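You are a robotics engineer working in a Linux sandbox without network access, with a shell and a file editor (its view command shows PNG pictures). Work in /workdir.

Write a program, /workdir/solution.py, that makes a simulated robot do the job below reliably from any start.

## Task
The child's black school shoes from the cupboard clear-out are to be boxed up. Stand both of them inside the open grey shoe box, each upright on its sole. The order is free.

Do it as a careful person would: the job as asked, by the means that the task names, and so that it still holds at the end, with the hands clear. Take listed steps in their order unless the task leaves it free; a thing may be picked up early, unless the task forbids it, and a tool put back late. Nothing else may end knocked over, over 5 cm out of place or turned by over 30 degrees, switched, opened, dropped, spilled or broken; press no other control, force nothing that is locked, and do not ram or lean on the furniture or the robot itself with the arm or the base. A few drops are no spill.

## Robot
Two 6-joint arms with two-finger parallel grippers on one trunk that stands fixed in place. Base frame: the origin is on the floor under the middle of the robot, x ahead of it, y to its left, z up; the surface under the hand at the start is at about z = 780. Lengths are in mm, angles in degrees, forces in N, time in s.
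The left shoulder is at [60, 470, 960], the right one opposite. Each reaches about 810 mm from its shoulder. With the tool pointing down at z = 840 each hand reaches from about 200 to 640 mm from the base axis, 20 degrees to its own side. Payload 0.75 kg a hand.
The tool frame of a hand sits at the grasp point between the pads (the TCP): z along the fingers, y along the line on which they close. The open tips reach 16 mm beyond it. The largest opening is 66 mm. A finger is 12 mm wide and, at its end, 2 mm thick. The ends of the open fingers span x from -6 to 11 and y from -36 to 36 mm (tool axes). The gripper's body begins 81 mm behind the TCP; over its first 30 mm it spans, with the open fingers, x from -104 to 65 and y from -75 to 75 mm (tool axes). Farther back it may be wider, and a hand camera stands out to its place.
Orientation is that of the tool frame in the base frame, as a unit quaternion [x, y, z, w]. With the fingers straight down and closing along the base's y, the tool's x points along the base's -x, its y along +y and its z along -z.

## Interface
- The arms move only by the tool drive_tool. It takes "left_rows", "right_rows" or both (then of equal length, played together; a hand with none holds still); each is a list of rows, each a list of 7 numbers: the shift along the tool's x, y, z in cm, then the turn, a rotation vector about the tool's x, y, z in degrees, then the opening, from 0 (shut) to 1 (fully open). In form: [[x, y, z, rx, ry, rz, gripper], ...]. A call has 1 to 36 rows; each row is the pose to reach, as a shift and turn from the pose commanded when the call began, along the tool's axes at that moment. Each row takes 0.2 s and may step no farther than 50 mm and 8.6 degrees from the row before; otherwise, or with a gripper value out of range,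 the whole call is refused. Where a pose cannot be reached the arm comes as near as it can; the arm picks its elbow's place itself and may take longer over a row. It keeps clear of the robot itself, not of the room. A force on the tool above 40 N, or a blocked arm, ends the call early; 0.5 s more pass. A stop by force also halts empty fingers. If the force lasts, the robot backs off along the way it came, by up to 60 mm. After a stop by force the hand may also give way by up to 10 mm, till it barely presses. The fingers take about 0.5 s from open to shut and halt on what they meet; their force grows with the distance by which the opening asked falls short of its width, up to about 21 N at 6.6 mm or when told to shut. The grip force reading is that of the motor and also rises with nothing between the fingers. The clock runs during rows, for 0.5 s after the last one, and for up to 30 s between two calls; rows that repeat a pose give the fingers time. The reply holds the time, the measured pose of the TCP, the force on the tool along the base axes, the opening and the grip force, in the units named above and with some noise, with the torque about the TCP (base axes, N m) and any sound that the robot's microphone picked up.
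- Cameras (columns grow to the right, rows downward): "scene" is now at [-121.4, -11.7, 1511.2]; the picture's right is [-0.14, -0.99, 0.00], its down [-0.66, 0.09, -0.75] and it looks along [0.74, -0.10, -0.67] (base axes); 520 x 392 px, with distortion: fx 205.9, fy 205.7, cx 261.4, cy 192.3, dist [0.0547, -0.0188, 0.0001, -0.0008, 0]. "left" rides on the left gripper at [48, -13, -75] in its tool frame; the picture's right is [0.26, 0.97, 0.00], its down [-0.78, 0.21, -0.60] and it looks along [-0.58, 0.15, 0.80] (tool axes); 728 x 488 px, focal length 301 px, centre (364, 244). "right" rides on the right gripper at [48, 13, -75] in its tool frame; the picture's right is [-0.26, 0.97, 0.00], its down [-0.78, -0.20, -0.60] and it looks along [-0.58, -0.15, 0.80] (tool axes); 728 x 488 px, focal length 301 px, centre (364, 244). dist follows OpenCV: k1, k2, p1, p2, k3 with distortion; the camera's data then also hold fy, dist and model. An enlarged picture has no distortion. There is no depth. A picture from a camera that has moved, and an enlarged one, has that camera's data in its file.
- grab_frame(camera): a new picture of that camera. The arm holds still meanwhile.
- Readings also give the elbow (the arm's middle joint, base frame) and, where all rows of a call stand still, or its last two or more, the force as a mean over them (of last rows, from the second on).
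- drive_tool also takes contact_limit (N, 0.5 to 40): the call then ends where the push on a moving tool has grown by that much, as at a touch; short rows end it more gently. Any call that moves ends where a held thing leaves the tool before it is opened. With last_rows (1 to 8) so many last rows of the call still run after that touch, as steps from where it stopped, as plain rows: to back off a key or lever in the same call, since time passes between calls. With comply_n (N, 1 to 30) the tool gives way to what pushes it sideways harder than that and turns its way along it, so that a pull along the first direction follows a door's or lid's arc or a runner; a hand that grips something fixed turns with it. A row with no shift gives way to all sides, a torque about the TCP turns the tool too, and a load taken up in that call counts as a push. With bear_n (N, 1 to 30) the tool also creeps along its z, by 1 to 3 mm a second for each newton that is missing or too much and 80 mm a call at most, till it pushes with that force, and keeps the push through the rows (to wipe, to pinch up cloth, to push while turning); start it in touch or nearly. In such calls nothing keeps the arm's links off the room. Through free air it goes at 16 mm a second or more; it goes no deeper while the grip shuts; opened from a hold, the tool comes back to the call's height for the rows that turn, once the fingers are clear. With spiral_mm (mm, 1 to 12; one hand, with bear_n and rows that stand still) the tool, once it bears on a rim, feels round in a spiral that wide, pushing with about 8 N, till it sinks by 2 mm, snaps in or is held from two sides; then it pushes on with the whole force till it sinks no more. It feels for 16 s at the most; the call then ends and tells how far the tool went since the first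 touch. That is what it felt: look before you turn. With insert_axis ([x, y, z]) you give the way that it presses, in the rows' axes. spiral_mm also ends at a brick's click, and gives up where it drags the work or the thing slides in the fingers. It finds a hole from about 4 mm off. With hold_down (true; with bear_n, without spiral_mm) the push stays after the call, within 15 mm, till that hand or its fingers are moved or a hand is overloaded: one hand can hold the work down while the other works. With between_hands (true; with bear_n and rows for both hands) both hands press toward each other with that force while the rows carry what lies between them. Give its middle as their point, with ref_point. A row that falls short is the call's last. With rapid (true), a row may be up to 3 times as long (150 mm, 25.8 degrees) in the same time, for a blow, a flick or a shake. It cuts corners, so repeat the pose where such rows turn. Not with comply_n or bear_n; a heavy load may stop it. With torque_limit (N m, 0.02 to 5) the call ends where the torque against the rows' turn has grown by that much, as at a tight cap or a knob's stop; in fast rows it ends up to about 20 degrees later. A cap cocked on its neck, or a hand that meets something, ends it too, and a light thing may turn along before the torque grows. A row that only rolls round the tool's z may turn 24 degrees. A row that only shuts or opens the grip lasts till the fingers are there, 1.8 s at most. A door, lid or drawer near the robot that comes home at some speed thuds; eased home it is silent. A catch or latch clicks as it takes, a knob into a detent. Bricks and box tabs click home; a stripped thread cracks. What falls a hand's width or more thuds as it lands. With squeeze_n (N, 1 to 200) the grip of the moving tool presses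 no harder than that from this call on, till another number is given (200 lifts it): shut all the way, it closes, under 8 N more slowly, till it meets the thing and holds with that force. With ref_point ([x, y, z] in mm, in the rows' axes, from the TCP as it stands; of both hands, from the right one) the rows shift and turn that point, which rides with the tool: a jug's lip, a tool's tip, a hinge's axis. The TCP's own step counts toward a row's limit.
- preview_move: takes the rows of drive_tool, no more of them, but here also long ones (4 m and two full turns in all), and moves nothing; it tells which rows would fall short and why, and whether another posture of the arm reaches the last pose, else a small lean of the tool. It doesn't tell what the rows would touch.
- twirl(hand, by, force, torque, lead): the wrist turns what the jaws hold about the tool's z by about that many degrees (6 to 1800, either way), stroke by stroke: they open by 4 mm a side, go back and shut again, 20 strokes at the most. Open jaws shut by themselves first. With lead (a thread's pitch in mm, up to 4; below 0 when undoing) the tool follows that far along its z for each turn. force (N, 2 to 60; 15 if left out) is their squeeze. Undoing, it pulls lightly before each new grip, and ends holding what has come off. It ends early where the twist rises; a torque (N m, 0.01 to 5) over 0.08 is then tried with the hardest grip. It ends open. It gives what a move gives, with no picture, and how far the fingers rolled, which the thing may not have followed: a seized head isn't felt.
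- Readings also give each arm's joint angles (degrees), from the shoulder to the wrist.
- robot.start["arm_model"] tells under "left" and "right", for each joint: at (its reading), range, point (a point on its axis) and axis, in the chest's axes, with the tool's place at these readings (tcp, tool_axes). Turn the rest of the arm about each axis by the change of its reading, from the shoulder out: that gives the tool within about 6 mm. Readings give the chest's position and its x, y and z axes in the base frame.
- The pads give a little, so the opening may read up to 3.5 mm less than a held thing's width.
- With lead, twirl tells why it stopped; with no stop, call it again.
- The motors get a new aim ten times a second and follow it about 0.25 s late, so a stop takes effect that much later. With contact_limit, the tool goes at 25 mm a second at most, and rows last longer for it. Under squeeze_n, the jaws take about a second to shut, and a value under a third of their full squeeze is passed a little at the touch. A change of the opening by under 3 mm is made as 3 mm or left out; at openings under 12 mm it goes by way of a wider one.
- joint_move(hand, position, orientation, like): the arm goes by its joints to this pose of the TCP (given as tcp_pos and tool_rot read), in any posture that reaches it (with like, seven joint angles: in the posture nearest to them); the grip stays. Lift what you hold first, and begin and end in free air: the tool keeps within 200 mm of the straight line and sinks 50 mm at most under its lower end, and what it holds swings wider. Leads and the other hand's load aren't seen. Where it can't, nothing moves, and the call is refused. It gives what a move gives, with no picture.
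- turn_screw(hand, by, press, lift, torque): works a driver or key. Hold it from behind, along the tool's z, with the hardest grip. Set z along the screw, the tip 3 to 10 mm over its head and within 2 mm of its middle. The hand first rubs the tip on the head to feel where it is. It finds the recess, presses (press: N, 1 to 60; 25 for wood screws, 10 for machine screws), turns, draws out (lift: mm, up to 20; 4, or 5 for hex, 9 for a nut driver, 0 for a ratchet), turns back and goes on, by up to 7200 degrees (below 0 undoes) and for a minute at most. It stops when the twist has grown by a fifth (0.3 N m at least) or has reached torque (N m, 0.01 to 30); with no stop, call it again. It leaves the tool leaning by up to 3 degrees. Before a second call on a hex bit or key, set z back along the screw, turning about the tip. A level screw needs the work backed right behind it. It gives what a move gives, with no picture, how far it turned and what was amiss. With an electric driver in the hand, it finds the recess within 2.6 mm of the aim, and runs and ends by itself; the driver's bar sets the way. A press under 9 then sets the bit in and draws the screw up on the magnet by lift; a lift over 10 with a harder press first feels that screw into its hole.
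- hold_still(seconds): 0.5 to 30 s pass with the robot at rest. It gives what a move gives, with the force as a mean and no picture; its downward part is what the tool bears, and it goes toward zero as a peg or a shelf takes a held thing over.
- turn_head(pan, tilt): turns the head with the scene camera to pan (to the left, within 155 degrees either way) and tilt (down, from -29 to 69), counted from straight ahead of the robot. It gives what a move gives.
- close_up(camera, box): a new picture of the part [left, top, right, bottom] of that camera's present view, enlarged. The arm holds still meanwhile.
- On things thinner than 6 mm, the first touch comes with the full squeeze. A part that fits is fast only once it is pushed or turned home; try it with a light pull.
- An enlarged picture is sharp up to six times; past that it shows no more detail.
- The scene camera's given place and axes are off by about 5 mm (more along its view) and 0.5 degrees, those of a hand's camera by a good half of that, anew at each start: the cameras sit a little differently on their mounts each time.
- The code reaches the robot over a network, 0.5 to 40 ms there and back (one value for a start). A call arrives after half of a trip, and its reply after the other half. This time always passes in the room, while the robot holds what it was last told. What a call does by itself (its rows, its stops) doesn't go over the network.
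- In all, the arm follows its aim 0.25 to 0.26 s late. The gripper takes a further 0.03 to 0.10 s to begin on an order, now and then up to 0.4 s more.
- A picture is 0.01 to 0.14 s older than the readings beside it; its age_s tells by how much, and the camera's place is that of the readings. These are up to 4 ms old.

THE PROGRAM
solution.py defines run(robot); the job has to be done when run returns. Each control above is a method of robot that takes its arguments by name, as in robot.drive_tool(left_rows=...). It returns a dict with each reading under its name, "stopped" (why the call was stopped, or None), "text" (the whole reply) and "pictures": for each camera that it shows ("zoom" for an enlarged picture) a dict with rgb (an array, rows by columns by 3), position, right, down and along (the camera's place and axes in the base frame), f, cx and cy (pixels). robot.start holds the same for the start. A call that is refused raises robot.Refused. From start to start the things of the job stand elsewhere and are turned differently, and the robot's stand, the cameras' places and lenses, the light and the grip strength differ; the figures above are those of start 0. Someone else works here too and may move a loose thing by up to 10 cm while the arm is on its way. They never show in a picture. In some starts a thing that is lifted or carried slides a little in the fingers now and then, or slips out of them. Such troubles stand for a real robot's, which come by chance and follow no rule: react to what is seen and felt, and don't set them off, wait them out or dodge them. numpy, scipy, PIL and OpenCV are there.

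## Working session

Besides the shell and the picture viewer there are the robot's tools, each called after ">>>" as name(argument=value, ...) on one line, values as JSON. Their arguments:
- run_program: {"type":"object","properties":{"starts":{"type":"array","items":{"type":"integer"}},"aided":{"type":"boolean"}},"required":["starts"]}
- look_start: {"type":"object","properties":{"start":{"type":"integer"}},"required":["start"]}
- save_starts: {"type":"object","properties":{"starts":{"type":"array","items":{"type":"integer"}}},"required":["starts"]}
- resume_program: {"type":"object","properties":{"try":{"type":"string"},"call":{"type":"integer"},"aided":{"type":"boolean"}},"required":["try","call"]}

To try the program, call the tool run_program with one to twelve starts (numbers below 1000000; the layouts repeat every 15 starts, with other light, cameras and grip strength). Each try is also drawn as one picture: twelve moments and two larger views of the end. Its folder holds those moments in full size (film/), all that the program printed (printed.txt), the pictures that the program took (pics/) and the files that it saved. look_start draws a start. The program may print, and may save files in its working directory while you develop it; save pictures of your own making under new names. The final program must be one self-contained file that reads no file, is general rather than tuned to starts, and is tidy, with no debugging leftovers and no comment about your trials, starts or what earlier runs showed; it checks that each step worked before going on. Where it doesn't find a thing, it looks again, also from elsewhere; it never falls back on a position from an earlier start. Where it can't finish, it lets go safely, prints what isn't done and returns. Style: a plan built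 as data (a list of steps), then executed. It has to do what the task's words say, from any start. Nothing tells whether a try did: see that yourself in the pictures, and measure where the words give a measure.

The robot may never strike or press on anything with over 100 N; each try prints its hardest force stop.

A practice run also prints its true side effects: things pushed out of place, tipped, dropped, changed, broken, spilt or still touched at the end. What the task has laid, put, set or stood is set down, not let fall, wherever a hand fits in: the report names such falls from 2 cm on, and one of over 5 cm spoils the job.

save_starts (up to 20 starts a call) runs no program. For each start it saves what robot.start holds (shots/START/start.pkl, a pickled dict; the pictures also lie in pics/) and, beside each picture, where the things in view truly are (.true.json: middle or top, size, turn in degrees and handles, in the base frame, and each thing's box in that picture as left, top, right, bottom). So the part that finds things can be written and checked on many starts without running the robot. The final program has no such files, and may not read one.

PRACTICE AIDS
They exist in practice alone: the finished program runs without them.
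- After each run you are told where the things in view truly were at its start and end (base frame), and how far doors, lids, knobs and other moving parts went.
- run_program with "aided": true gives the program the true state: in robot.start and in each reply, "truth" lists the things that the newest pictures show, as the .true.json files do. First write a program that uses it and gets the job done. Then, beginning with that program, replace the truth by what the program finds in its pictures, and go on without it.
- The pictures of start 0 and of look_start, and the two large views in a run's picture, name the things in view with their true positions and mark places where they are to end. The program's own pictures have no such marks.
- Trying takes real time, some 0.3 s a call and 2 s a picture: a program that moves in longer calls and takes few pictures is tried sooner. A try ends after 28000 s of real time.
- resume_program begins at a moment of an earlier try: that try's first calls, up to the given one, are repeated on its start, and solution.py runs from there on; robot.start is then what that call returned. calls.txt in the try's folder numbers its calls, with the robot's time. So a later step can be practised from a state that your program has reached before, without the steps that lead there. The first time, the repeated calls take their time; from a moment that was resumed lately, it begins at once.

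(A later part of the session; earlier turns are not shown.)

View /workdir/dev/a.png

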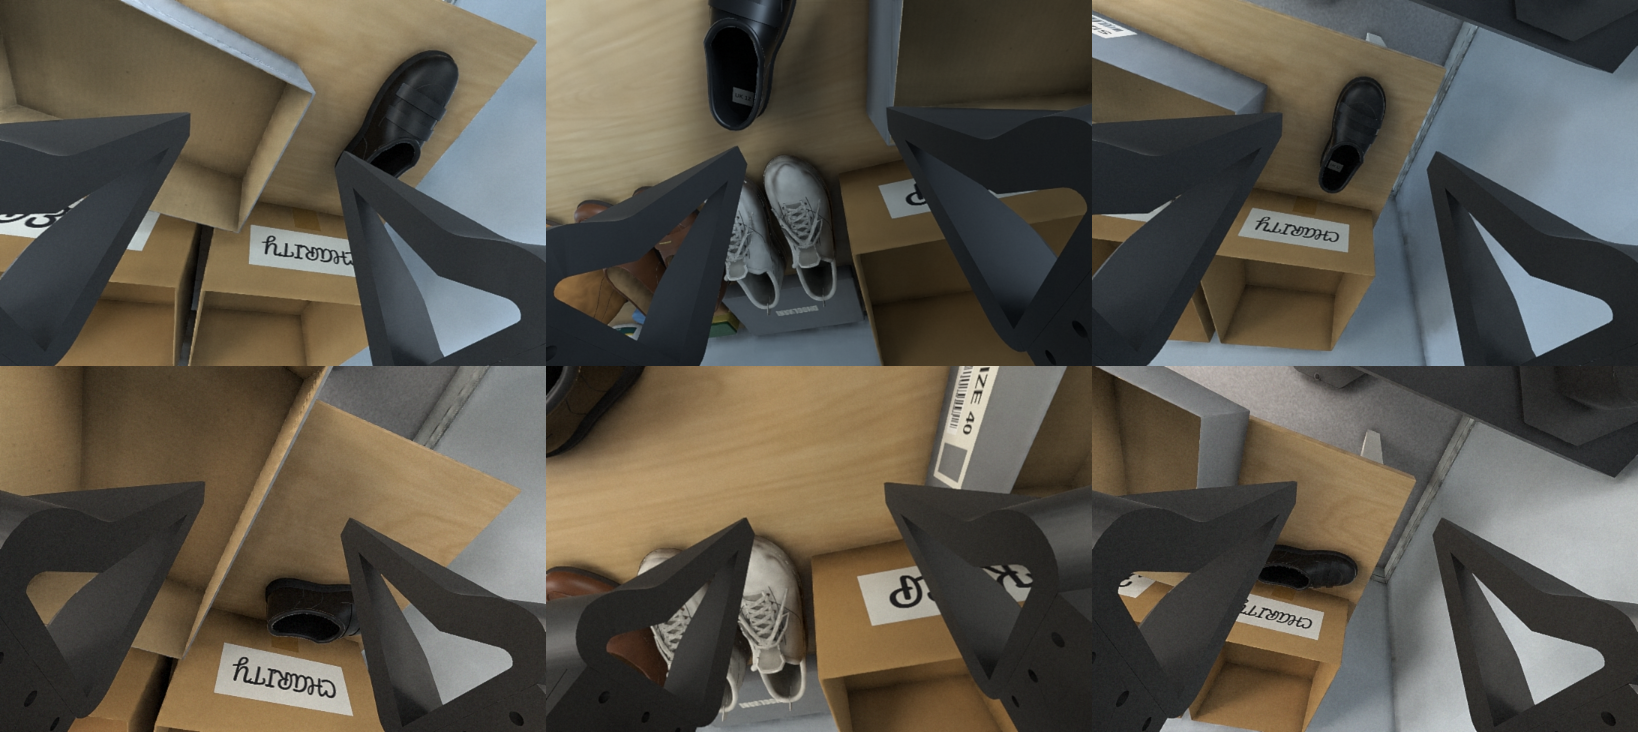

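```bash
cd /workdir/dev; wc -l p*.py; cat build.sh; cat p1_geometry.py p2_vision.py
```

```text
  150 p1_geometry.py
  263 p2_vision.py
   95 p3_search.py
  208 p4_robot.py
  236 p5_plan.py
  379 p6_steps.py
 1331 total
#!/bin/bash
cd /workdir/dev
cat p1_geometry.py p2_vision.py p3_search.py p4_robot.py p5_plan.py p6_steps.py > lib.py
cat lib.py wrap.py > devsol.py
if [ "$1" = final ]; then cp lib.py ../solution.py; else cp devsol.py ../solution.py; fi
python3 -c "import devsol"
"""Stand the two black school shoes upright in the open grey shoe box.

Lengths are in mm and angles in degrees; a pose is a 4 x 4 matrix in the base frame.
"""
from collections import namedtuple
from contextlib import suppress
from itertools import chain, count, product

import cv2
import numpy as np
from scipy.interpolate import CubicSpline
from scipy.ndimage import gaussian_filter1d
from scipy.spatial import cKDTree
from scipy.spatial.transform import Rotation

# ---------------------------------------------------------------- shapes

BENCH_Z = 780.0
BOX_OUTER = np.array([155.5, 95.5])     # half length and half width
BOX_INNER = np.array([152.0, 92.0])
BOX_HEIGHT, BOX_FLOOR = 116.0, 4.0
RIM_Z = BENCH_Z + BOX_HEIGHT
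FULL_OPENING = 66.0

# The right-foot shoe: x to the toe, z up from the sole. Each row is one place round the shoe:
# sole edge (x, y), side (x, y, z), shoulder (x, y, z), middle of the collar's roll (x, y, z).
SHOE_TABLE = np.array([
    [-103.0, -1.2, -100.6, -0.5, 30.1, -100.1, 0.5, 50.6, -94.2, -0.8, 67.2],
    [-93.7, 20.7, -89.9, 17.9, 30.1, -89.8, 15.0, 50.1, -87.8, 14.6, 66.5],
    [-69.1, 30.3, -69.2, 27.9, 30.0, -68.8, 23.5, 49.9, -70.4, 23.3, 61.0],
    [-36.9, 30.2, -39.0, 27.1, 30.3, -41.1, 25.8, 50.1, -43.2, 24.4, 55.4],
    [-12.1, 31.3, -8.9, 27.0, 28.9, -13.1, 25.0, 49.7, -20.8, 23.1, 56.8],
    [17.9, 39.8, 18.6, 35.9, 29.4, 5.6, 25.7, 47.6, -13.6, 22.9, 59.2],
    [58.2, 43.3, 50.5, 38.8, 28.5, 26.4, 24.3, 49.5, -2.0, 17.7, 60.6],
    [91.6, 31.1, 85.2, 24.0, 32.5, 43.0, 14.3, 47.2, 4.5, 12.4, 60.0],
    [102.8, 1.8, 92.5, -1.3, 34.1, 52.3, -1.4, 46.5, 9.0, 3.3, 59.6],
    [86.8, -25.0, 80.5, -20.3, 29.8, 43.1, -14.2, 46.9, 8.2, -10.2, 59.8],
    [55.0, -40.1, 50.5, -36.4, 28.1, 27.3, -25.5, 49.1, 0.3, -21.9, 60.5],
    [20.6, -43.2, 18.5, -39.4, 30.6, 6.8, -29.5, 48.5, -10.5, -28.6, 59.9],
    [-10.4, -38.6, -9.6, -34.7, 28.8, -13.4, -31.8, 50.1, -18.3, -30.5, 57.6],
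    [-38.1, -35.0, -38.8, -33.7, 30.5, -40.8, -28.6, 50.1, -42.7, -28.4, 55.2],
    [-69.8, -31.2, -69.2, -28.0, 29.8, -69.7, -24.8, 50.0, -72.5, -23.9, 61.5],
    [-92.5, -22.6, -89.5, -19.2, 30.1, -89.5, -18.9, 50.2, -88.1, -15.1, 66.5],
])
SOLE_HEIGHT, WELT_WIDTH, COLLAR_RADIUS, TOE_SPRING = 8.9, 6.8, 3.5, 7.5


def shoe_rings(points=96):
    """The right-foot shoe's surface as closed rings, from the sole to the collar's inner edge."""
    rows = len(SHOE_TABLE)
    spline = CubicSpline(np.arange(rows + 1), np.vstack([SHOE_TABLE, SHOE_TABLE[:1]]), bc_type="periodic")
    places = np.arange(points) * rows / points
    value, slope = spline(places), spline(places, 1)

    def outward(column):
        return unit(np.c_[-slope[:, column + 1], slope[:, column], np.zeros(points)])

    sole = np.c_[value[:, :2], TOE_SPRING * np.clip((value[:, 0] - 41) / 63, 0, 1) ** 2]
    collar = value[:, 8:]
    upper = CubicSpline(range(4), [sole + SOLE_HEIGHT * UP - WELT_WIDTH * outward(0), value[:, 2:5], value[:, 5:8],
                                   collar + COLLAR_RADIUS * (0.6 * outward(8) - 0.8 * UP)], bc_type="natural")
    roll = [collar + COLLAR_RADIUS * (np.cos(a) * outward(8) + np.sin(a) * UP) for a in np.linspace(0, np.pi, 5)]
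    return np.array([sole, sole + SOLE_HEIGHT / 2 * UP, sole + SOLE_HEIGHT * UP, *upper(np.linspace(0, 3, 13)), *roll])


# ---------------------------------------------------------------- poses

def unit(v):
    return v / (np.linalg.norm(v, axis=-1, keepdims=True) + 1e-12)


def wrap(angle):
    return (angle + 180.0) % 360.0 - 180.0


def pose(position=(0, 0, 0), rotation=np.eye(3)):
    result = np.eye(4)
    result[:3, :3], result[:3, 3] = rotation, position
    return result


def turn(x=0.0, y=0.0, z=0.0):
    return Rotation.from_rotvec([x, y, z], degrees=True).as_matrix()


def turn_of(rotation):
    return Rotation.from_matrix(rotation[:3, :3]).as_rotvec(degrees=True)


def standing(x, y, yaw, z=BENCH_Z):
    return pose((x, y, z), turn(z=yaw))


def shifted(where, x=0.0, y=0.0, z=0.0):
    return pose((x, y, z)) @ where


def place(where, points):
    return points @ where[:3, :3].T + where[:3, 3]


def yaw_of(where):
    return np.degrees(np.arctan2(where[1, 0] - where[0, 1], where[0, 0] + where[1, 1]))


def tilt_of(where):
    return np.degrees(np.arccos(np.clip(where[2, 2], -1, 1)))


def difference(a, b):
    """The shift, and the turn on the spot, that lead from pose b to pose a."""
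    return pose(a[:3, 3] - b[:3, 3], a[:3, :3] @ b[:3, :3].T)


def adjusted(where, change):
    return pose(where[:3, 3] + change[:3, 3], change[:3, :3] @ where[:3, :3])


def within(a, b, distance, angle):
    change = difference(a, b)
    return np.linalg.norm(change[:3, 3]) <= distance and np.linalg.norm(turn_of(change)) <= angle


def outside_by(half, points):
    """How far points lie outside a centred rectangle; negative inside."""
    return (abs(points[..., :2]) - half).max(-1)


class Frame:
    """An estimated pose, which may ride on another."""

    def __init__(self, own, parent=None):
        self.own, self.parent = own, parent

    @property
    def pose(self):
        return self.parent.pose @ self.own if self.parent else self.own

    def rides_on(self, frame):
        return self is frame or bool(self.parent and self.parent.rides_on(frame))

    def attach(self, parent):
        self.own, self.parent = (inverse(parent.pose) @ self.pose if parent else self.pose), parent


inverse = np.linalg.inv
UP = np.array([0.0, 0.0, 1.0])
POINT_DOWN = pose(rotation=np.diag([-1.0, 1.0, -1.0]))
SHOE_RINGS = {foot: shoe_rings() * [1, foot, 1] for foot in (1, -1)}     # 1: right foot, -1: left foot


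# ---------------------------------------------------------------- the gripper

# Sections of a finger in tool axes: z, least x, greatest x, thickness behind the pad.
FINGER_SECTIONS = [(16, -6, 6, 2.5), (-36, -13, 22, 21), (-50, -15, 30, 27), (-81, -15, 30, 27)]
# Rail, camera, bracket and wrist as x, y and z ranges in tool axes.
HAND_BLOCKS = [((-24, 24), (-77, 77), (-111, -81)), ((24, 65), (-25, 25), (-95, -68)),
               ((-104, -24), (-28, 28), (-150, -81)), ((-35, 35), (-35, 35), (-240, -111))]

GRIP_X, GRIP_HEIGHT = -45.0, 43.0                  # where a shoe's side wall is pinched
APPROACH_OPENING, RELEASE_OPENING = 33.0, 18.0


def finger_parts(opening):
    """Both fingers as convex pieces of eight corners each."""
    return np.array([[(x, side * (opening / 2 + y), z) for z, low, high, thick in pair
                      for x in (low, high) for y in (0, thick)]
                     for side in (1, -1) for pair in zip(FINGER_SECTIONS, FINGER_SECTIONS[1:])], float)


def hand_parts(opening):
    return np.concatenate([finger_parts(opening), [list(product(*block)) for block in HAND_BLOCKS]])


# ---------------------------------------------------------------- fitting shapes to pictures

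REACHES = (22, 18, 14, 10, 7, 5, 3.5, 2.5)       # how far each round of a fit looks for an edge
SHOE_STEP = 0.35
CONVINCING, CERTAIN = 0.5, 0.8                   # agreement between a fitted shape and the pictures


def camera_pose(picture):
    return pose(picture["position"], np.c_[picture["right"], picture["down"], picture["along"]])


class View:
    """A picture whose camera rides on a frame."""

    def __init__(self, picture, carrier, carrier_as_read):
        self.frame = Frame(inverse(carrier_as_read) @ camera_pose(picture), carrier)
        self.focal = np.array([picture["f"], picture.get("fy", picture["f"])])
        self.centre = np.array([picture["cx"], picture["cy"]])
        self.bend = picture.get("dist", (0, 0))
        self.size = np.array(picture["rgb"].shape[1::-1])
        colours = cv2.GaussianBlur(picture["rgb"].astype(np.float32), (0, 0), 0.7) + 8
        self.red = np.log(colours[..., 0])
        self.grey = np.log(colours.mean(2))
        self.blue = np.log(colours[..., 2]) - self.red
        self.free = np.ones_like(self.red)

    def local(self, points):
        camera = self.frame.pose
        return (points - camera[:3, 3]) @ camera[:3, :3]

    def project(self, points):
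        local = self.local(points)
        flat = local[..., :2] / np.maximum(local[..., 2:], 3.0)
        r2 = np.minimum((flat ** 2).sum(-1, keepdims=True), 3.0)
        return self.centre + self.focal * flat * (1 + self.bend[0] * r2 + self.bend[1] * r2 ** 2)

    def cover(self, parts, margin):
        """Masks out convex pieces, given by their corners, and so many pixels round them."""
        for part in parts:
            hull = cv2.convexHull(np.clip(self.project(part), -9000, 9000).astype(np.int32))
            cv2.fillConvexPoly(self.free, hull, 0)
            cv2.polylines(self.free, [hull], True, 0, int(2 * margin))

    def sample(self, channel, pixels):
        return cv2.remap(channel, pixels.astype(np.float32), None, cv2.INTER_LINEAR, borderMode=cv2.BORDER_REPLICATE)

    def shows(self, pixels):
        inside = ((pixels > 2) & (pixels < self.size - 3)).all(-1)
        return inside & (self.sample(self.free, np.atleast_3d(pixels.T).T).reshape(inside.shape) > 0.99)


# Points of a shape's edges, with the direction in the picture in which the channel should rise, and by how much.
Edges = namedtuple("Edges", "points normals channel step")


def outline(pixels):
    """Which points of a projected grid of rings lie on its outline, and the outward directions there."""
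    low = pixels.min((0, 1))
    zoom = 300 / max(np.ptp(pixels, axis=(0, 1)).max(), 1)
    grid = (pixels - low) * zoom + 3
    lines = np.round(grid * 16).astype(np.int32)
    canvas = np.zeros((308, 308), np.uint8)
    cv2.polylines(canvas, list(lines), True, 1, shift=4)
    cv2.polylines(canvas, list(np.ascontiguousarray(lines.swapaxes(0, 1))), False, 1, shift=4)
    border = max(cv2.findContours(canvas, cv2.RETR_EXTERNAL, cv2.CHAIN_APPROX_NONE)[0], key=len)[:, 0].astype(float)
    along = unit(gaussian_filter1d(border, 4, axis=0, order=1, mode="wrap"))[::4]
    outward = along[:, ::-1] * [-1, 1]
    grid, border = grid.reshape(-1, 2), border[::4]
    near = cKDTree(grid, balanced_tree=False, compact_nodes=False).query(border, 8)[1]
    offset = grid[near] - border[:, None]
    merit = (offset * outward[:, None]).sum(2) - 0.15 * abs((offset * along[:, None]).sum(2))
    chosen, first = np.unique(near[np.arange(len(border)), merit.argmax(1)], return_index=True)
    return chosen, outward[first]


class Shoe:
    def __init__(self, frame, foot):
        self.frame, self.foot = frame, foot
        self.hull = SHOE_RINGS[foot][::2, ::3].reshape(-1, 3)

    def edges(self, view):
        """The dark outline, and the collar's inner edge round the darker opening."""
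        where = self.frame.pose
        rings = place(where, SHOE_RINGS[self.foot])
        pixels = np.clip(view.project(rings), -150, view.size + 150)
        chosen, outward = outline(pixels)
        found = [Edges(rings.reshape(-1, 3)[chosen], outward, view.red, SHOE_STEP)]
        if unit(view.frame.pose[:3, 3] - rings[-1].mean(0)) @ where[:3, 2] > 0.35:
            crest = pixels[-3]
            outward = unit(np.roll(crest, -1, 0) - np.roll(crest, 1, 0))[:, ::-1] * [-1, 1]
            outward *= np.sign(((crest - crest.mean(0)) * outward).sum())
            innermost = (pixels[-5:] * outward).sum(2).argmin(0) - 5
            found.append(Edges(rings[innermost, np.arange(len(crest))], outward, view.grey, 0.5))
        return found

    def hides(self, view, points):
        near, far = view.local(place(self.frame.pose, self.hull)), view.local(points)
        apart, nearest = cKDTree(unit(near)).query(unit(far))
        depth = np.linalg.norm(near[nearest], axis=1)
        return (apart * depth < 9) & (depth < np.linalg.norm(far, axis=1) + 15)


def rectangle(half, z=0.0):
    return np.array([(half[0] * x, half[1] * y, z) for x, y in ((1, 1), (-1, 1), (-1, -1), (1, -1))])


class Box:
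    def __init__(self, frame):
        self.frame = frame
        self.hull = np.vstack([rectangle(BOX_OUTER, z) for z in (0, BOX_HEIGHT)])

    def edges(self, view):
        """The rim's inner edge (brown to grey) and the outline (grey to brown)."""
        where = self.frame.pose
        eye = view.frame.pose[:3, 3]
        local_eye = place(inverse(where), eye)
        top, bottom = rectangle(BOX_OUTER, BOX_HEIGHT), rectangle(BOX_OUTER)
        inner = rectangle(BOX_INNER, BOX_HEIGHT)
        faces = [(local_eye - top[i]) @ (bottom[i] + bottom[i - 1]) > 0 for i in range(4)]
        lines = [(inner[i - 1], inner[i], 1) for i in range(4)]
        for i in range(4):
            ring = bottom if faces[i] else top
            lines.append((ring[i - 1], ring[i], -1))
            if faces[i] != faces[(i + 1) % 4]:
                lines.append((top[i], bottom[i], -1))
        points, normals = [], []
        for start, end, sense in lines:
            line = place(where, np.linspace(start, end, int(np.linalg.norm(end - start) / 6))[1:-1])
            middle = place(where, np.array([0, 0, BOX_HEIGHT if sense > 0 else BOX_HEIGHT / 2]))
            across = np.cross(line[0] - eye, line[-1] - eye)
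            across *= sense * np.sign(across @ (eye - middle))
            points.append(line)
            normals.append(np.tile(unit(across @ view.frame.pose[:3, :2]), (len(line), 1)))
        return [Edges(np.concatenate(points), np.concatenate(normals), view.blue, 0.12)]

    def hides(self, view, points):
        to_box = inverse(self.frame.pose)
        points, eye = place(to_box, points), place(to_box, view.frame.pose[:3, 3])
        hidden = np.zeros(len(points), bool)
        for axis, side in product((0, 1), (1, -1)):
            share = (side * (BOX_INNER[axis] + 2) - points[:, axis]) / (eye[axis] - points[:, axis] + 1e-9)
            hit = points + share[:, None] * (eye - points)
            hidden |= ((share > 0) & (share < 1) & (hit[:, 2] < BOX_HEIGHT + 4)
                       & (abs(hit[:, 1 - axis]) < BOX_OUTER[1 - axis] + 4))
        return hidden


# Where edges were found: the shape's points, the directions in space along which they were sought,
# how far along these the edges lie, and how distinct they are (0 to 1).
Matches = namedtuple("Matches", "points directions offsets strengths")


def extent(*shapes):
    return np.vstack([place(shape.frame.pose, shape.hull) for shape in shapes])


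def match_edges(view, shape, others, reach):
    blur = max(0.8, reach / 8)
    steps = np.linspace(-1, 1, 81) * (reach + 2.5 * blur)
    width = blur / (steps[1] - steps[0])
    found = [(np.zeros((0, 3)), np.zeros((0, 3)), np.zeros(0), np.zeros(0))]
    for points, normals, channel, step in shape.edges(view):
        pixels, local = view.project(points), view.local(points)
        keep = view.shows(pixels) & (local[:, 2] > 20)
        for other in others:
            if other is not shape:
                keep &= ~other.hides(view, points)
        if not keep.any():
            continue
        points, normals, pixels, local = points[keep], normals[keep], pixels[keep], local[keep]
        probes = pixels[:, None] + steps[:, None] * (normals * view.focal / local[:, 2:])[:, None]
        rise = 2.5 * width * gaussian_filter1d(view.sample(channel, probes), width, order=1) / step
        rise *= view.shows(probes) & (abs(steps) <= reach)
        peak = np.clip((np.tanh(rise / 2) * (1 - 0.3 * (steps / reach) ** 2)).argmax(1), 1, len(steps) - 2)
        slant = -(normals * local[:, :2]).sum(1) / local[:, 2]
        directions = np.c_[normals, slant] @ view.frame.pose[:3, :3].T
        strengths = np.clip(1.25 * rise[np.arange(len(peak)), peak] - 0.25, 0, 1)
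        found.append((points, directions, steps[peak], strengths))
    return Matches(*map(np.concatenate, zip(*found)))


def fit(views, shapes, spreads, others=()):
    """Moves frames till the shapes' edges lie on those in the pictures.

    spreads tells for each frame that may move how far off it may be, along and about its parent's axes.
    """
    beliefs = [frame.own for frame in spreads]
    firmness = np.maximum(np.concatenate(list(spreads.values())), 1e-3) ** -2.0
    change = np.zeros(len(firmness))
    for reach in REACHES:
        slopes, offsets, strengths = [], [], []
        for view, shape in product(views, shapes):
            found = match_edges(view, shape, [*shapes, *others], reach)
            columns = []
            for frame in spreads:
                sign = shape.frame.rides_on(frame) - view.frame.rides_on(frame)
                axes = sign * (frame.parent.pose[:3, :3] if frame.parent else np.eye(3))
                moment = np.radians(np.cross(found.points - frame.pose[:3, 3], found.directions))
                columns += [found.directions @ axes, moment @ axes]
            slopes.append(np.hstack(columns))
            offsets.append(found.offsets)
            strengths.append(found.strengths)
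        slopes, strengths = np.vstack(slopes), np.concatenate(strengths)
        offsets = np.concatenate(offsets) + slopes @ change
        for tolerance in reach * np.array([0.6, 0.4, 0.3, 0.2, 0.15]):
            weights = strengths / (1 + ((offsets - slopes @ change) / tolerance) ** 2) / (0.6 * reach) ** 2
            change = np.linalg.solve((slopes.T * weights) @ slopes + np.diag(firmness), (slopes.T * weights) @ offsets)
        for frame, belief, part in zip(spreads, beliefs, change.reshape(-1, 6)):
            frame.own = adjusted(belief, pose(part[:3], turn(*part[3:])))


def agreement(views, shape, others=()):
    """The share of the shape's visible edges that the pictures bear out; low if hardly any are visible."""
    found = [match_edges(view, shape, others, 3.0) for view in views]
    support = sum((f.strengths * np.exp(-0.5 * (f.offsets / 1.2) ** 2)).sum() for f in found)
    return support / max(sum(len(f.offsets) for f in found), 35)


def best_fit(views, shapes, spreads, guesses=(), others=(), enough=CERTAIN):
    """Fits once from each guess at the first frame of spreads, and returns the first shape's best agreement.

    The frames keep that fit if it is convincing, and otherwise stay as they were.
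    """
    def assume(poses):
        for frame, own in zip(spreads, poses):
            frame.own = own

    before = [frame.own for frame in spreads]
    best_score, best = 0.0, before
    for guess in guesses or before[:1]:
        assume([guess, *before[1:]])
        fit(views, shapes, spreads, others)
        score = agreement(views, shapes[0], [*shapes, *others])
        if score > best_score:
            best_score, best = score, [frame.own for frame in spreads]
        if score > enough:
            break
    assume(best if best_score >= CONVINCING else before)
    return best_score
```

```bash
cd /workdir/dev; cat p3_search.py p4_robot.py
```

```text
# ---------------------------------------------------------------- searching pictures

CELL = 4.0
MAP = np.stack(np.meshgrid(np.arange(100, 760, CELL), np.arange(-760, 600, CELL), indexing="ij"), -1)

# How far off a pose may be: along its x, y and z, and about them.
SOUGHT = (40, 40, 0, 0, 0, 20)
KNOWN = (4, 4, 0, 0, 0, 2.5)
UNSTEADY = (6, 6, 4, 5, 5, 4)
FALLEN = (50, 50, 60, 20, 20, 20)
SCENE_CAMERA = (7, 5, 7, 0.5, 0.5, 0.5)
TOOL = (6, 6, 6, 2.5, 2.5, 2.5)
PINCH = (4, 2, 6, 5, 12, 4)
SHOE_MIDDLE = 35 * UP


def from_above(view, channel, z):
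    """A channel of the picture, laid on the map as if all that it shows were at one height; NaN where unseen."""
    pixels = view.project(np.dstack([MAP, np.full(MAP.shape[:2], z)]))
    return np.where(view.shows(pixels), view.sample(channel, pixels), np.nan)


def likely_places(image, half, inner, outer, yaw_step, apart):
    """Yields, best first, where and how turned a rectangle parts a low inner band of the map from a high outer one."""
    offsets = np.stack(np.meshgrid(*[np.arange(-50, 51) * CELL] * 2, indexing="ij"), -1)
    image = np.nan_to_num(image, nan=np.nanmean(image)).astype(np.float32)
    yaws = np.arange(0, 180, yaw_step)
    scores = []
    for yaw in yaws:
        distance = outside_by(half, offsets @ turn(z=yaw)[:2, :2])
        low, high = ((distance > band[0]) & (distance <= band[1]) for band in (inner, outer))
        scores.append(cv2.filter2D(image, -1, high / high.sum() - low / low.sum()))
    best_yaw, score = yaws[np.argmax(scores, 0)], np.max(scores, 0)
    for _ in range(10):
        cell = np.unravel_index(score.argmax(), score.shape)
        yield standing(*MAP[cell], best_yaw[cell]), score[cell]
        score[np.linalg.norm(MAP - MAP[cell], axis=2) < apart] = -np.inf


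def box_guesses(view):
    """The box is brown or dark within, but grey on its thin rim and outside."""
    red, blue = (from_above(view, channel, RIM_Z) for channel in (view.red, view.blue))
    grey = np.clip((blue - np.nanpercentile(blue, 20)) / 0.35, 0, 1)
    greyer_than_beside = np.tanh((blue - cv2.GaussianBlur(blue, (0, 0), 2)) / 0.06)
    image = np.where(red < np.nanmedian(red) - 0.9, -0.3, grey + greyer_than_beside)
    for guess, _ in likely_places(image, BOX_INNER, (-12, -3), (-1, 5), 2, 25):
        yield guess


def shoe_guesses(views):
    """A shoe is darker and less brown than the bench and the inside of the box."""
    maps = []
    for view in views:
        red, blue = (from_above(view, channel, BENCH_Z + SHOE_MIDDLE[2]) for channel in (view.red, view.blue))
        brown = blue < np.nanpercentile(blue, 40)
        maps.append(np.clip((np.median(red[brown]) - red) / 0.7, 0, 1)
                    * np.clip((blue - np.median(blue[brown])) / 0.25, 0, 1))
    places = likely_places(-np.fmax.reduce(maps), np.array([103, 42]), (-99, -5), (25, 45), 10, 70)
    return [guess for guess, score in places if score > 0.2][:5]


def upright_poses(_, guess):
    return [guess @ pose(rotation=turn(z=way + yaw)) for yaw, way in product((0, 20, -20), (0, 180))]


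def fallen_poses(view, guess):
    """Poses, pitched and rolled every way, in which a shoe would show where and as slanted as the guess does."""
    middle = place(guess, SHOE_MIDDLE)
    ray = unit(view.frame.pose[:3, 3] - middle)
    across = unit(np.cross(ray, guess[:3, 0]))
    return [pose(middle + 40 * ray, turn(*(pitch * across)) @ guess[:3, :3] @ turn(z=way) @ turn(x=roll))
            @ pose(-SHOE_MIDDLE) for pitch, roll, way in product((0, 30, -30, 60, -60), range(0, 360, 45), (0, 180))]


def identify_shoe(view, guess, feet, others):
    """The shoe that the picture shows near a guess, or None. A fallen one, which fits more freely, must fit better."""
    best_score, best = CONVINCING + 0.08, None
    for poses, spread, handicap in ((upright_poses, SOUGHT, 0), (fallen_poses, FALLEN, 0.12)):
        for foot in feet:
            shoe = Shoe(Frame(guess), foot)
            score = best_fit([view], [shoe], {shoe.frame: spread}, poses(view, guess), others, enough=0.88) - handicap
            if score > best_score:
                best_score, best = score, shoe
        if best_score > CERTAIN:
            break
    return best


def bare_bench(view):
    """Where the map has the colour of the bench."""
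    red, blue = (from_above(view, channel, BENCH_Z) for channel in (view.red, view.blue))
    middle = outside_by(np.array([130, 380]), MAP - (380, -50)) < 0
    return (abs(blue - np.nanmedian(blue[middle])) < 0.16) & (red > np.nanmedian(red[middle]) - 0.9)


# ---------------------------------------------------------------- the robot

LINK_LENGTH = 303.0               # of the upper arm, and of the forearm
ARM_REACH = 582.0                 # from shoulder to wrist
TOOL_LENGTH = 200.0               # from wrist to grasp point
ROLL_LIMIT = 162.0
TRAVEL_Z = 1010.0
BLOCKED_FORCE = 18.0
LEAST_HELD_WIDTH, GREATEST_HELD_WIDTH = 1.2, 11.0
TRUNK_FRONT, TRUNK_Z = 150.0, 935.0                       # below that height the hand must stay ahead of this
TRUNK_MASK = rectangle((80, 560), 1020) + (20, 0, 0)      # what the trunk hides from the head
PARKING = {"left": (230, 480, 1080), "right": (200, -620, 1080)}


class Setback(Exception):
    """A step did not have the result that it should."""


def at_height(where, z):
    return shifted(where, z=z - where[2, 3])


def backed_off(tool, distance):
    return tool @ pose((0, 0, -distance))


class Arm:
    """One arm. Its tool frame is where the tool is believed to be: the readings, corrected by what pictures showed."""

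    def __init__(self, robot, hand):
        self.robot, self.hand = robot, hand
        self.shoulder = np.array([60.0, 470.0 if hand == "left" else -470.0, 960.0])
        self.as_read, self.tool = np.eye(4), Frame(np.eye(4))
        self.take_readings(robot.start)
        self.aim, self.opening = self.as_read, FULL_OPENING
        self.mount = inverse(self.as_read) @ camera_pose(robot.start["pictures"][hand])

    def take_readings(self, reply):
        self.width, self.force = reply[f"{self.hand}_grip_width"], reply[f"{self.hand}_wrist_force"]
        self.elbow = np.array(reply[f"{self.hand}_elbow"])
        self.follow(pose(reply[f"{self.hand}_tcp_pos"], Rotation.from_quat(reply[f"{self.hand}_tool_rot"]).as_matrix()))

    def follow(self, as_read):
        self.tool.own = adjusted(as_read, difference(self.tool.own, self.as_read))
        self.as_read = as_read

    def bearing(self, tool):
        x, y = tool[:2, 3] - self.shoulder[:2]
        return np.degrees(np.arctan2(y, x))

    def roll(self, tool):
        return wrap(yaw_of(tool @ POINT_DOWN) - self.bearing(tool))

    def between(self, start, end, share):
        """A pose on the way from start to end, turning the way round that the wrist allows."""
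        def coordinates(tool):
            yaw = self.bearing(tool) + self.roll(tool)
            return np.r_[tool[:3, 3], turn_of((tool @ POINT_DOWN)[:3, :3] @ turn(z=-yaw)), yaw]

        mixed = (1 - share) * coordinates(start) + share * coordinates(end)
        return pose(mixed[:3], turn(*mixed[3:6]) @ turn(z=mixed[6])) @ POINT_DOWN

    def to_wrist(self, tool):
        return tool[:3, 3] - TOOL_LENGTH * tool[:3, 2] - self.shoulder

    def overreach(self, tool):
        return np.linalg.norm(self.to_wrist(tool)) - ARM_REACH

    def wrist_allows(self, tool):
        """Whether the wrist's three joints can turn the tool that way, with the elbow up."""
        x, y, z = self.to_wrist(tool)
        dip = np.arccos(min(np.linalg.norm((x, y, z)) / (2 * LINK_LENGTH), 1))
        forearm = Rotation.from_euler("ZY", [np.arctan2(y, x), np.arctan2(np.hypot(x, y), z) + dip])
        twist, bend, roll = Rotation.from_matrix(forearm.as_matrix().T @ tool[:3, :3]).as_euler("ZYZ", degrees=True)
        return abs(twist) < 75 and 20 < bend < 120 and abs(roll) < ROLL_LIMIT

    def within_reach(self, tool):
        """The pose, leaning toward the shoulder as far as it must, about a held shoe's sole or the rim's level."""
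        depth = max(tool[2, 3] - RIM_Z, GRIP_HEIGHT)
        pivot = tool[:3, 3] + depth * tool[:3, 2]
        axis = unit(np.cross((0, 0, 1), self.shoulder - pivot))
        for _ in range(6):
            lean = np.degrees(max(self.overreach(tool), 0) / (TOOL_LENGTH + depth))
            tool = pose(pivot, turn(*(lean * axis))) @ pose(-pivot) @ tool
        return tool

    def rows_between(self, start, end, step):
        for rows in count(int(np.linalg.norm(end[:3, 3] - start[:3, 3]) / step) + 1):
            path = [start] + [self.within_reach(self.between(start, end, (row + 1) / rows)) for row in range(rows)]
            if all(within(a, b, 48, 8.2) for a, b in zip(path, path[1:])) or rows > 90:
                return path[1:]

    def move(self, *targets, opening=None, exactly=False, step=40, **limits):
        """Moves the tool through the targets, and returns why it was stopped, or None.

        exactly makes up for the present lag of the soft joints, which lasts while a move goes on the same way.
        """
        self.opening = self.opening if opening is None else opening
        correction = difference(self.aim if exactly else self.as_read, self.tool.pose)
        path = [self.aim]
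        for target in targets:
            path += self.rows_between(path[-1], self.within_reach(adjusted(target, correction)), step)
        for first in range(0, len(path) - 1, 21):
            stopped = self.drive(path[first:first + 22], **limits)
            if stopped:
                return stopped
        return None

    def drive(self, path, **limits):
        rows = [[*(row[:3, 3] / 10), *turn_of(row), self.opening / FULL_OPENING] for row in inverse(path[0]) @ path[1:]]
        reply = self.robot.drive_tool(**{f"{self.hand}_rows": rows}, **limits)
        self.take_readings(reply)
        stopped = reply["stopped"]
        if not stopped:
            self.aim = path[-1]
        elif "measured" in stopped:
            self.aim = self.as_read
        else:
            passed = [self.between(a, b, share) for a, b in zip(path, path[1:]) for share in np.linspace(0, 1, 9)]
            self.aim = min(passed, key=lambda tool: np.linalg.norm(tool[:3, 3] - self.as_read[:3, 3]))
        if not within(self.aim, self.as_read, 35, 10):
            self.aim = self.as_read
            return stopped or "the arm fell short"
        return stopped

    def set_fingers(self, opening):
        self.opening = opening
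        self.drive([self.aim] * 4)

    def descend(self, target, height):
        """Comes along the fingers to that height over the target, in stages that each correct what the last left."""
        for _ in range(20):
            level = (target - self.tool.pose)[:3, 3] @ target[:3, 2]
            if level < height + 2.5:
                return
            self.move(backed_off(target, max(level - 18, height)), exactly=True, step=7)
            if self.force[2] > BLOCKED_FORCE or self.opening == 0 and self.width < LEAST_HELD_WIDTH:
                break
        raise Setback("the way down was not free" if self.width > LEAST_HELD_WIDTH else "the shoe slipped out")

    def touch_down(self, target):
        """Goes down till the load rests, at about the target, and stops pressing."""
        for limit in (8, 35):
            if self.tool.pose[2, 3] > target[2, 3] + 5:
                self.move(shifted(target, z=-10), exactly=True, step=4, contact_limit=limit)
        self.move(self.tool.pose)

    def insist(self, *targets, **options):
        """Moves through free air, where only the joints' friction can feign a force: a stop is tried once more."""
        stopped = self.move(*targets, **options)
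        if stopped and "left the tool" not in stopped and self.tool.pose[2, 3] > TRAVEL_Z - 30:
            stopped = self.move(targets[-1], **options)
        if stopped:
            raise Setback(stopped)

    def rise(self, z):
        """Goes straight up to at least about that height."""
        for _ in range(4):
            if self.tool.pose[2, 3] > z - 22:
                return
            self.move(at_height(self.tool.pose, z + 8), step=25)
        raise Setback("the way up was not free")

    def travel(self, target, opening=None):
        """Goes up, over whatever stands on the bench, and down to the target."""
        self.rise(TRAVEL_Z)
        self.insist(at_height(target, max(target[2, 3], TRAVEL_Z)), target, opening=opening)

    def park(self):
        parked = pose(PARKING[self.hand]) @ POINT_DOWN
        if not within(self.tool.pose, parked, 30, 15):
            self.travel(parked)

    def view(self):
        picture = self.robot.grab_frame(camera=self.hand)["pictures"][self.hand]
        self.follow(camera_pose(picture) @ inverse(self.mount))
        view = View(picture, self.tool, self.as_read)
        view.cover(place(self.tool.pose, finger_parts(self.width)), 7)
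        return view

    def parts(self):
        """The hand and the arm's links as convex pieces."""
        cube = np.array(list(product((-40, 40), repeat=3)))
        joints = [place(self.tool.pose, np.array([0, 0, -TOOL_LENGTH])), self.elbow, self.shoulder]
        return [*place(self.tool.pose, hand_parts(self.width)),
                *(np.vstack([a + cube, b + cube]) for a, b in zip(joints, joints[1:]))]


class SceneCamera:
    def __init__(self, robot, arms):
        self.robot, self.arms = robot, arms
        robot.turn_head(pan=-5, tilt=48)
        picture = robot.grab_frame(camera="scene")["pictures"]["scene"]
        self.as_read = camera_pose(picture)
        self.frame = Frame(self.as_read)
        self.whole = View(picture, self.frame, self.as_read)

    def view(self, points):
        """An enlarged picture that takes in the points, with the robot masked out."""
        pixels = self.whole.project(points)
        size = self.whole.size * np.clip(((np.ptp(pixels, axis=0) + 18) / self.whole.size).max(), 1 / 6, 0.9)
        corner = np.clip((pixels.min(0) + pixels.max(0) - size) / 2, 0, self.whole.size - size)
        reply = self.robot.close_up(camera="scene", box=[int(value) for value in (*corner, *(corner + size))])
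        view = View(reply["pictures"]["zoom"], self.frame, self.as_read)
        view.cover([TRUNK_MASK, *chain(*(arm.parts() for arm in self.arms))], 6)
        return view
```

```bash
cd /workdir/dev; cat p5_plan.py
```

```text
# ---------------------------------------------------------------- planning

Step = namedtuple("Step", "action arm shoe target")

# Good places for the right and the left shoe in the box (x, y, yaw), and the room that they leave all round.
PACKINGS = [((34.9, 39.6, -6.8), (-36.5, -36.6, 171.4), 14.1),
            ((39.5, -40.8, 7.7), (-41.2, 27.2, 16.3), 10.8),
            ((39.8, 44.6, -6.8), (-39.8, -40.4, 1.2), 9.2)]
LEAST_ROOM = 3.0
RELAY_EFFORT = 25.0               # of setting a shoe down for the other hand
FAILURE_EFFORTS = (0, 4, 10, np.inf)     # added to a grip that has failed so many times
FALLEN_TILT = 65.0                # a shoe that leans farther sideways is better rolled over before it is taken
PUSH_X, PUSH_RUN_UP = -20.0, 26.0     # where along a fallen shoe the fingers push, and from how far
HAND_CORNERS = hand_parts(RELEASE_OPENING).reshape(-1, 3)
BODY_CORNERS = HAND_CORNERS[HAND_CORNERS[:, 2] < -60]


def packings():
    """Each packing, also mirrored and turned end for end: the places by foot, in the box's axes, and the room."""
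    for (*pair, room), mirror, way in product(PACKINGS, (1, -1), (0, 180)):
        yield {foot * mirror: pose(rotation=turn(z=way)) @ standing(x, y * mirror, yaw * mirror, BOX_FLOOR)
               for foot, (x, y, yaw) in zip((1, -1), pair)}, room


def sole_of(shoe, where=None):
    return place(shoe.frame.pose if where is None else where, SHOE_RINGS[shoe.foot][0])


def stands_flat(shoe):
    return tilt_of(shoe.frame.pose) < 8 and shoe.frame.pose[2, 3] < BENCH_Z + BOX_FLOOR + 8


def is_boxed(shoe, box):
    return stands_flat(shoe) and outside_by(BOX_INNER, place(inverse(box.frame.pose), sole_of(shoe))).max() < 8


def roomiest(shoe, start, neighbour):
    """The place near start, in the box's axes, that keeps a shoe farthest from the walls and its neighbour."""
    shifts = np.array([(x, y, 0) for x in range(-12, 13, 3) for y in range(-8, 9)], float)
    middle = neighbour.frame.own[:2, 3]
    beside = cKDTree(sole_of(neighbour, neighbour.frame.own)[:, :2] - middle)
    options = []
    for yaw in np.arange(-6, 6.1, 1.5):
        turned = start @ pose(rotation=turn(z=yaw))
        points = (sole_of(shoe, turned)[::2] + shifts[:, None])[..., :2]
        apart, nearest = beside.query(points - middle)
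        overlaps = np.linalg.norm(points - middle, axis=2) < np.linalg.norm(beside.data[nearest], axis=2) - 2
        room = np.minimum(-outside_by(BOX_INNER, points), np.where(overlaps, -apart, apart)).min(1)
        best = (room - 0.03 * np.linalg.norm(shifts, axis=1)).argmax()
        options.append((shifted(turned, *shifts[best]), room[best]))
    return max(options, key=lambda option: option[1])


def grips(foot):
    """Tool poses, in the shoe's axes, that pinch either side wall of its opening, with the camera on either side."""
    return [pose((GRIP_X, foot * y, GRIP_HEIGHT), turn(z=camera + foot * yaw)) @ POINT_DOWN
            for y, yaw in ((23.5, -2), (-26.5, -3)) for camera in (0, 180)]


def slant_of(grip):
    return tilt_of(grip @ POINT_DOWN)


def slanted_grips(grip, where):
    """The grip, and for a leaning shoe also slanted ones that let the tool lean less; each with the effort it adds."""
    lean, axis = tilt_of(where), unit(np.cross(where[2, :3], UP))
    for slant in (0, 15, 30, 42):
        if slant <= lean < slant + 68:
            yield adjusted(grip, pose(rotation=turn(*(-slant * axis)))), (slant / 15) ** 2 + ((lean - slant) / 22) ** 2


def beyond(back, tool):
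    """How far the hand reaches, at the height of tall things, past the line up to which the bench is clear."""
    corners = place(tool, BODY_CORNERS)
    return corners[corners[:, 2] < TRAVEL_Z - 45, 0].max(initial=back) - back


def meets_trunk(tool):
    corners = place(tool, BODY_CORNERS)
    return corners[corners[:, 2] < TRUNK_Z, 0].min(initial=np.inf) < TRUNK_FRONT


def stooped(tool, back):
    """The pose, leaning as far as it must to keep the hand's body off the trunk and the things at the back."""
    way = 1 if meets_trunk(tool) else -1
    for lean in range(0, 36, 5):
        leaning = adjusted(tool, pose(rotation=turn(y=way * lean)))
        if beyond(back, leaning) < 15 and not meets_trunk(leaning):
            break
    return leaning


def effort(arm, tool, scene):
    """How hard it is for an arm to bring its tool there; infinite if it can't."""
    if arm.overreach(tool) > 24 or meets_trunk(tool) or not arm.wrist_allows(tool):
        return np.inf
    corners = place(tool, HAND_CORNERS)
    to_box = inverse(scene.box.frame.pose)
    if outside_by(BOX_INNER, place(to_box, tool[:3, 3])) < 0:
        from_wall = -outside_by(BOX_INNER, place(to_box, corners))
    else:
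        from_wall = outside_by(BOX_OUTER, place(to_box, corners))
    on_rim = max(np.minimum(10 - from_wall, RIM_Z + 12 - corners[:, 2]).max(), 0)
    overhanging = beyond(scene.back, tool)
    if on_rim > 16 or overhanging > 40 or corners[:, 2].min() < BENCH_Z + 10:
        return np.inf
    stretch = max(arm.overreach(at_height(tool, TRAVEL_Z)), 0)
    return on_rim ** 2 / 10 + overhanging / 8 + (stretch / 19) ** 2


def reaching(arm, shoe, where, grip, scene, failures):
    """The effort of bringing the tool to a grip on a shoe that is there; it grows each time that this grip fails."""
    tool = stooped(where @ grip, scene.back)
    failed = sum(step.arm is arm and step.shoe.foot == shoe.foot and within(step.target, grip, 20, 20)
                 for step in failures)
    return (effort(arm, tool, scene) + tilt_of(inverse(tool) @ where @ grip) / 4
            + FAILURE_EFFORTS[min(failed, len(FAILURE_EFFORTS) - 1)])


def transfer(arms, shoe, start, goal, scene, failures):
    """The effort and the steps of the easiest way for one arm to move a shoe from start to the frame goal."""
    best = np.inf, []
    for arm, straight in product(arms, grips(shoe.foot)):
        end = goal.pose @ straight
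        setting_down = effort(arm, end, scene)
        for grip, awkwardness in slanted_grips(straight, start) if setting_down < best[0] else ():
            total = (reaching(arm, shoe, start, grip, scene, failures) + awkwardness + setting_down
                     + abs(arm.roll(start @ grip) - arm.roll(end)) / 70)
            if total < best[0]:
                best = total, [Step("reach", arm, shoe, grip), Step("pinch", arm, shoe, grip),
                               Step("lift", arm, shoe, None), Step("carry", arm, shoe, goal),
                               Step("lower", arm, shoe, goal), Step("release", arm, shoe, goal),
                               Step("park", arm, None, None)]
    return best


def is_free(shoe, where, scene, margin=20):
    """Whether a shoe could stand there on the bench, clear of the box and the other shoe."""
    sole = sole_of(shoe, where)
    others = [extent(other)[:, :2] for other in scene.shoes if other is not shoe]
    return (outside_by(BOX_OUTER, place(inverse(scene.box.frame.pose), sole)).min() > margin
            and all(cKDTree(other).query(sole[:, :2])[0].min() > margin for other in others))


def free_places(shoe, scene):
    """Places on the bare bench, round the box, where a shoe can stand."""
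    inland = cv2.erode(scene.bench.astype(np.uint8), np.ones((7, 7), np.uint8))
    box = scene.box.frame.pose
    for x, y, yaw in product(range(240, 520, 25), range(-360, 361, 20), range(0, 360, 30)):
        where = standing(x, box[1, 3] + y, yaw_of(box) + yaw)
        sole = sole_of(shoe, where)
        cells = np.clip((sole[:, :2] - MAP[0, 0]) / CELL, 0, np.array(inland.shape) - 1).astype(int)
        if inland[tuple(cells.T)].mean() > 0.97 and sole[:, 0].max() < scene.back and is_free(shoe, where, scene):
            yield where


def rolling(shoe):
    """The way of fingertips that roll a fallen shoe over its lower edge toward its sole, and where it then stands."""
    where, points = shoe.frame.pose, extent(shoe)
    along = unit(where[:3, 0] * (1, 1, 0))
    across = np.cross(along, UP)
    across *= -np.sign(across @ where[:3, 2])
    pivot = points[(points @ (across - 2 * UP)).argmax()]
    middle = points[abs(shoe.hull[:, 0] - PUSH_X) < 25]
    contact = middle[(middle @ (UP - across)).argmax()]
    contact = contact + along * (along @ (place(where, np.array([PUSH_X, 0, 0])) - contact))
    rolls = [pose(pivot, turn(*(angle * np.cross(UP, across)))) @ pose(-pivot) for angle in range(0, 91, 10)]
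    stroke = [contact - PUSH_RUN_UP * across, *(place(roll, contact) - 6 * across for roll in rolls[:7])]
    return np.array(stroke), rolls[-1] @ where


def righting(arms, shoe, scene, failures):
    """The steps of the easiest way to roll a fallen shoe over; none if it has no room for that."""
    stroke, landing = rolling(shoe)
    in_box = outside_by(BOX_INNER, place(inverse(scene.box.frame.pose), sole_of(shoe, landing))).max() < 25
    on_bench = is_free(shoe, landing, scene, -12) and scene.front + 10 < landing[0, 3] < scene.back
    x, y, _ = stroke[1] - stroke[0]
    best = RELAY_EFFORT, []
    for arm, camera in product(arms, (0, 180)) if in_box or on_bench else ():
        tool = pose(stroke[0], turn(z=np.degrees(np.arctan2(y, x)) + camera)) @ POINT_DOWN
        grip = inverse(shoe.frame.pose) @ tool
        total = reaching(arm, shoe, shoe.frame.pose, grip, scene, failures)
        if total < best[0]:
            best = total, [Step("reach", arm, shoe, grip), Step("roll_over", arm, shoe, grip),
                           Step("park", arm, None, None)]
    return best[1]


def boxing(arms, waiting, scene, failures):
    """The steps of the easiest way to stand the waiting shoes in the box, beside any that is to stay there."""
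    staying = [shoe for shoe in scene.shoes if shoe not in waiting and shoe.frame.parent]
    spots = {}

    def easiest_way(shoe, goal, to_beat):
        direct = transfer(arms, shoe, shoe.frame.pose, goal, scene, failures)
        least = min(effort(arm, goal.pose @ grip, scene) for arm, grip in product(arms, grips(shoe.foot)))
        if RELAY_EFFORT + least >= min(direct[0], to_beat):
            return direct
        if shoe not in spots:
            there = [(spot, transfer(arms, shoe, shoe.frame.pose, Frame(spot), scene, failures))
                     for spot in free_places(shoe, scene)]
            spots[shoe] = [(spot, way) for spot, way in there if way[1]]
        ways = [direct]
        for spot, (first_effort, first_steps) in spots[shoe]:
            second_effort, second_steps = transfer(arms, shoe, spot, goal, scene, failures)
            ways.append((RELAY_EFFORT + first_effort + second_effort, first_steps + second_steps))
        return min(ways, key=lambda way: way[0])

    best = np.inf, []
    for places, room in packings():
        for neighbour, shoe in product(staying, waiting):
            places[shoe.foot], room = roomiest(shoe, places[shoe.foot], neighbour)
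        if room > LEAST_ROOM:
            cramped = 150 / room
            ways = {shoe: easiest_way(shoe, Frame(places[shoe.foot], scene.box.frame), best[0] - cramped)
                    for shoe in waiting}
            order = sorted(waiting, key=lambda shoe: (stands_flat(shoe), not shoe.frame.parent, -ways[shoe][0]))
            total = cramped + sum(ways[shoe][0] for shoe in order)
            if total < best[0]:
                best = total, [step for shoe in order for step in ways[shoe][1]]
    return best[1]


def make_plan(arms, scene, failures, dropped):
    """The next steps: a fallen shoe is righted first, and a boxed one is moved only if it fell in or is in the way."""
    for shoe in scene.shoes:
        where = shoe.frame.pose
        if tilt_of(where) > FALLEN_TILT and abs(where[2, 0]) < 0.5 and (steps := righting(arms, shoe, scene, failures)):
            return steps
    waiting = [shoe for shoe in scene.shoes if shoe.foot in dropped or not is_boxed(shoe, scene.box)]
    for shoes in (waiting, scene.shoes, *([shoe] for shoe in waiting)) if waiting else ():
        if steps := boxing(arms, shoes, scene, failures):
            return steps
    return []
```

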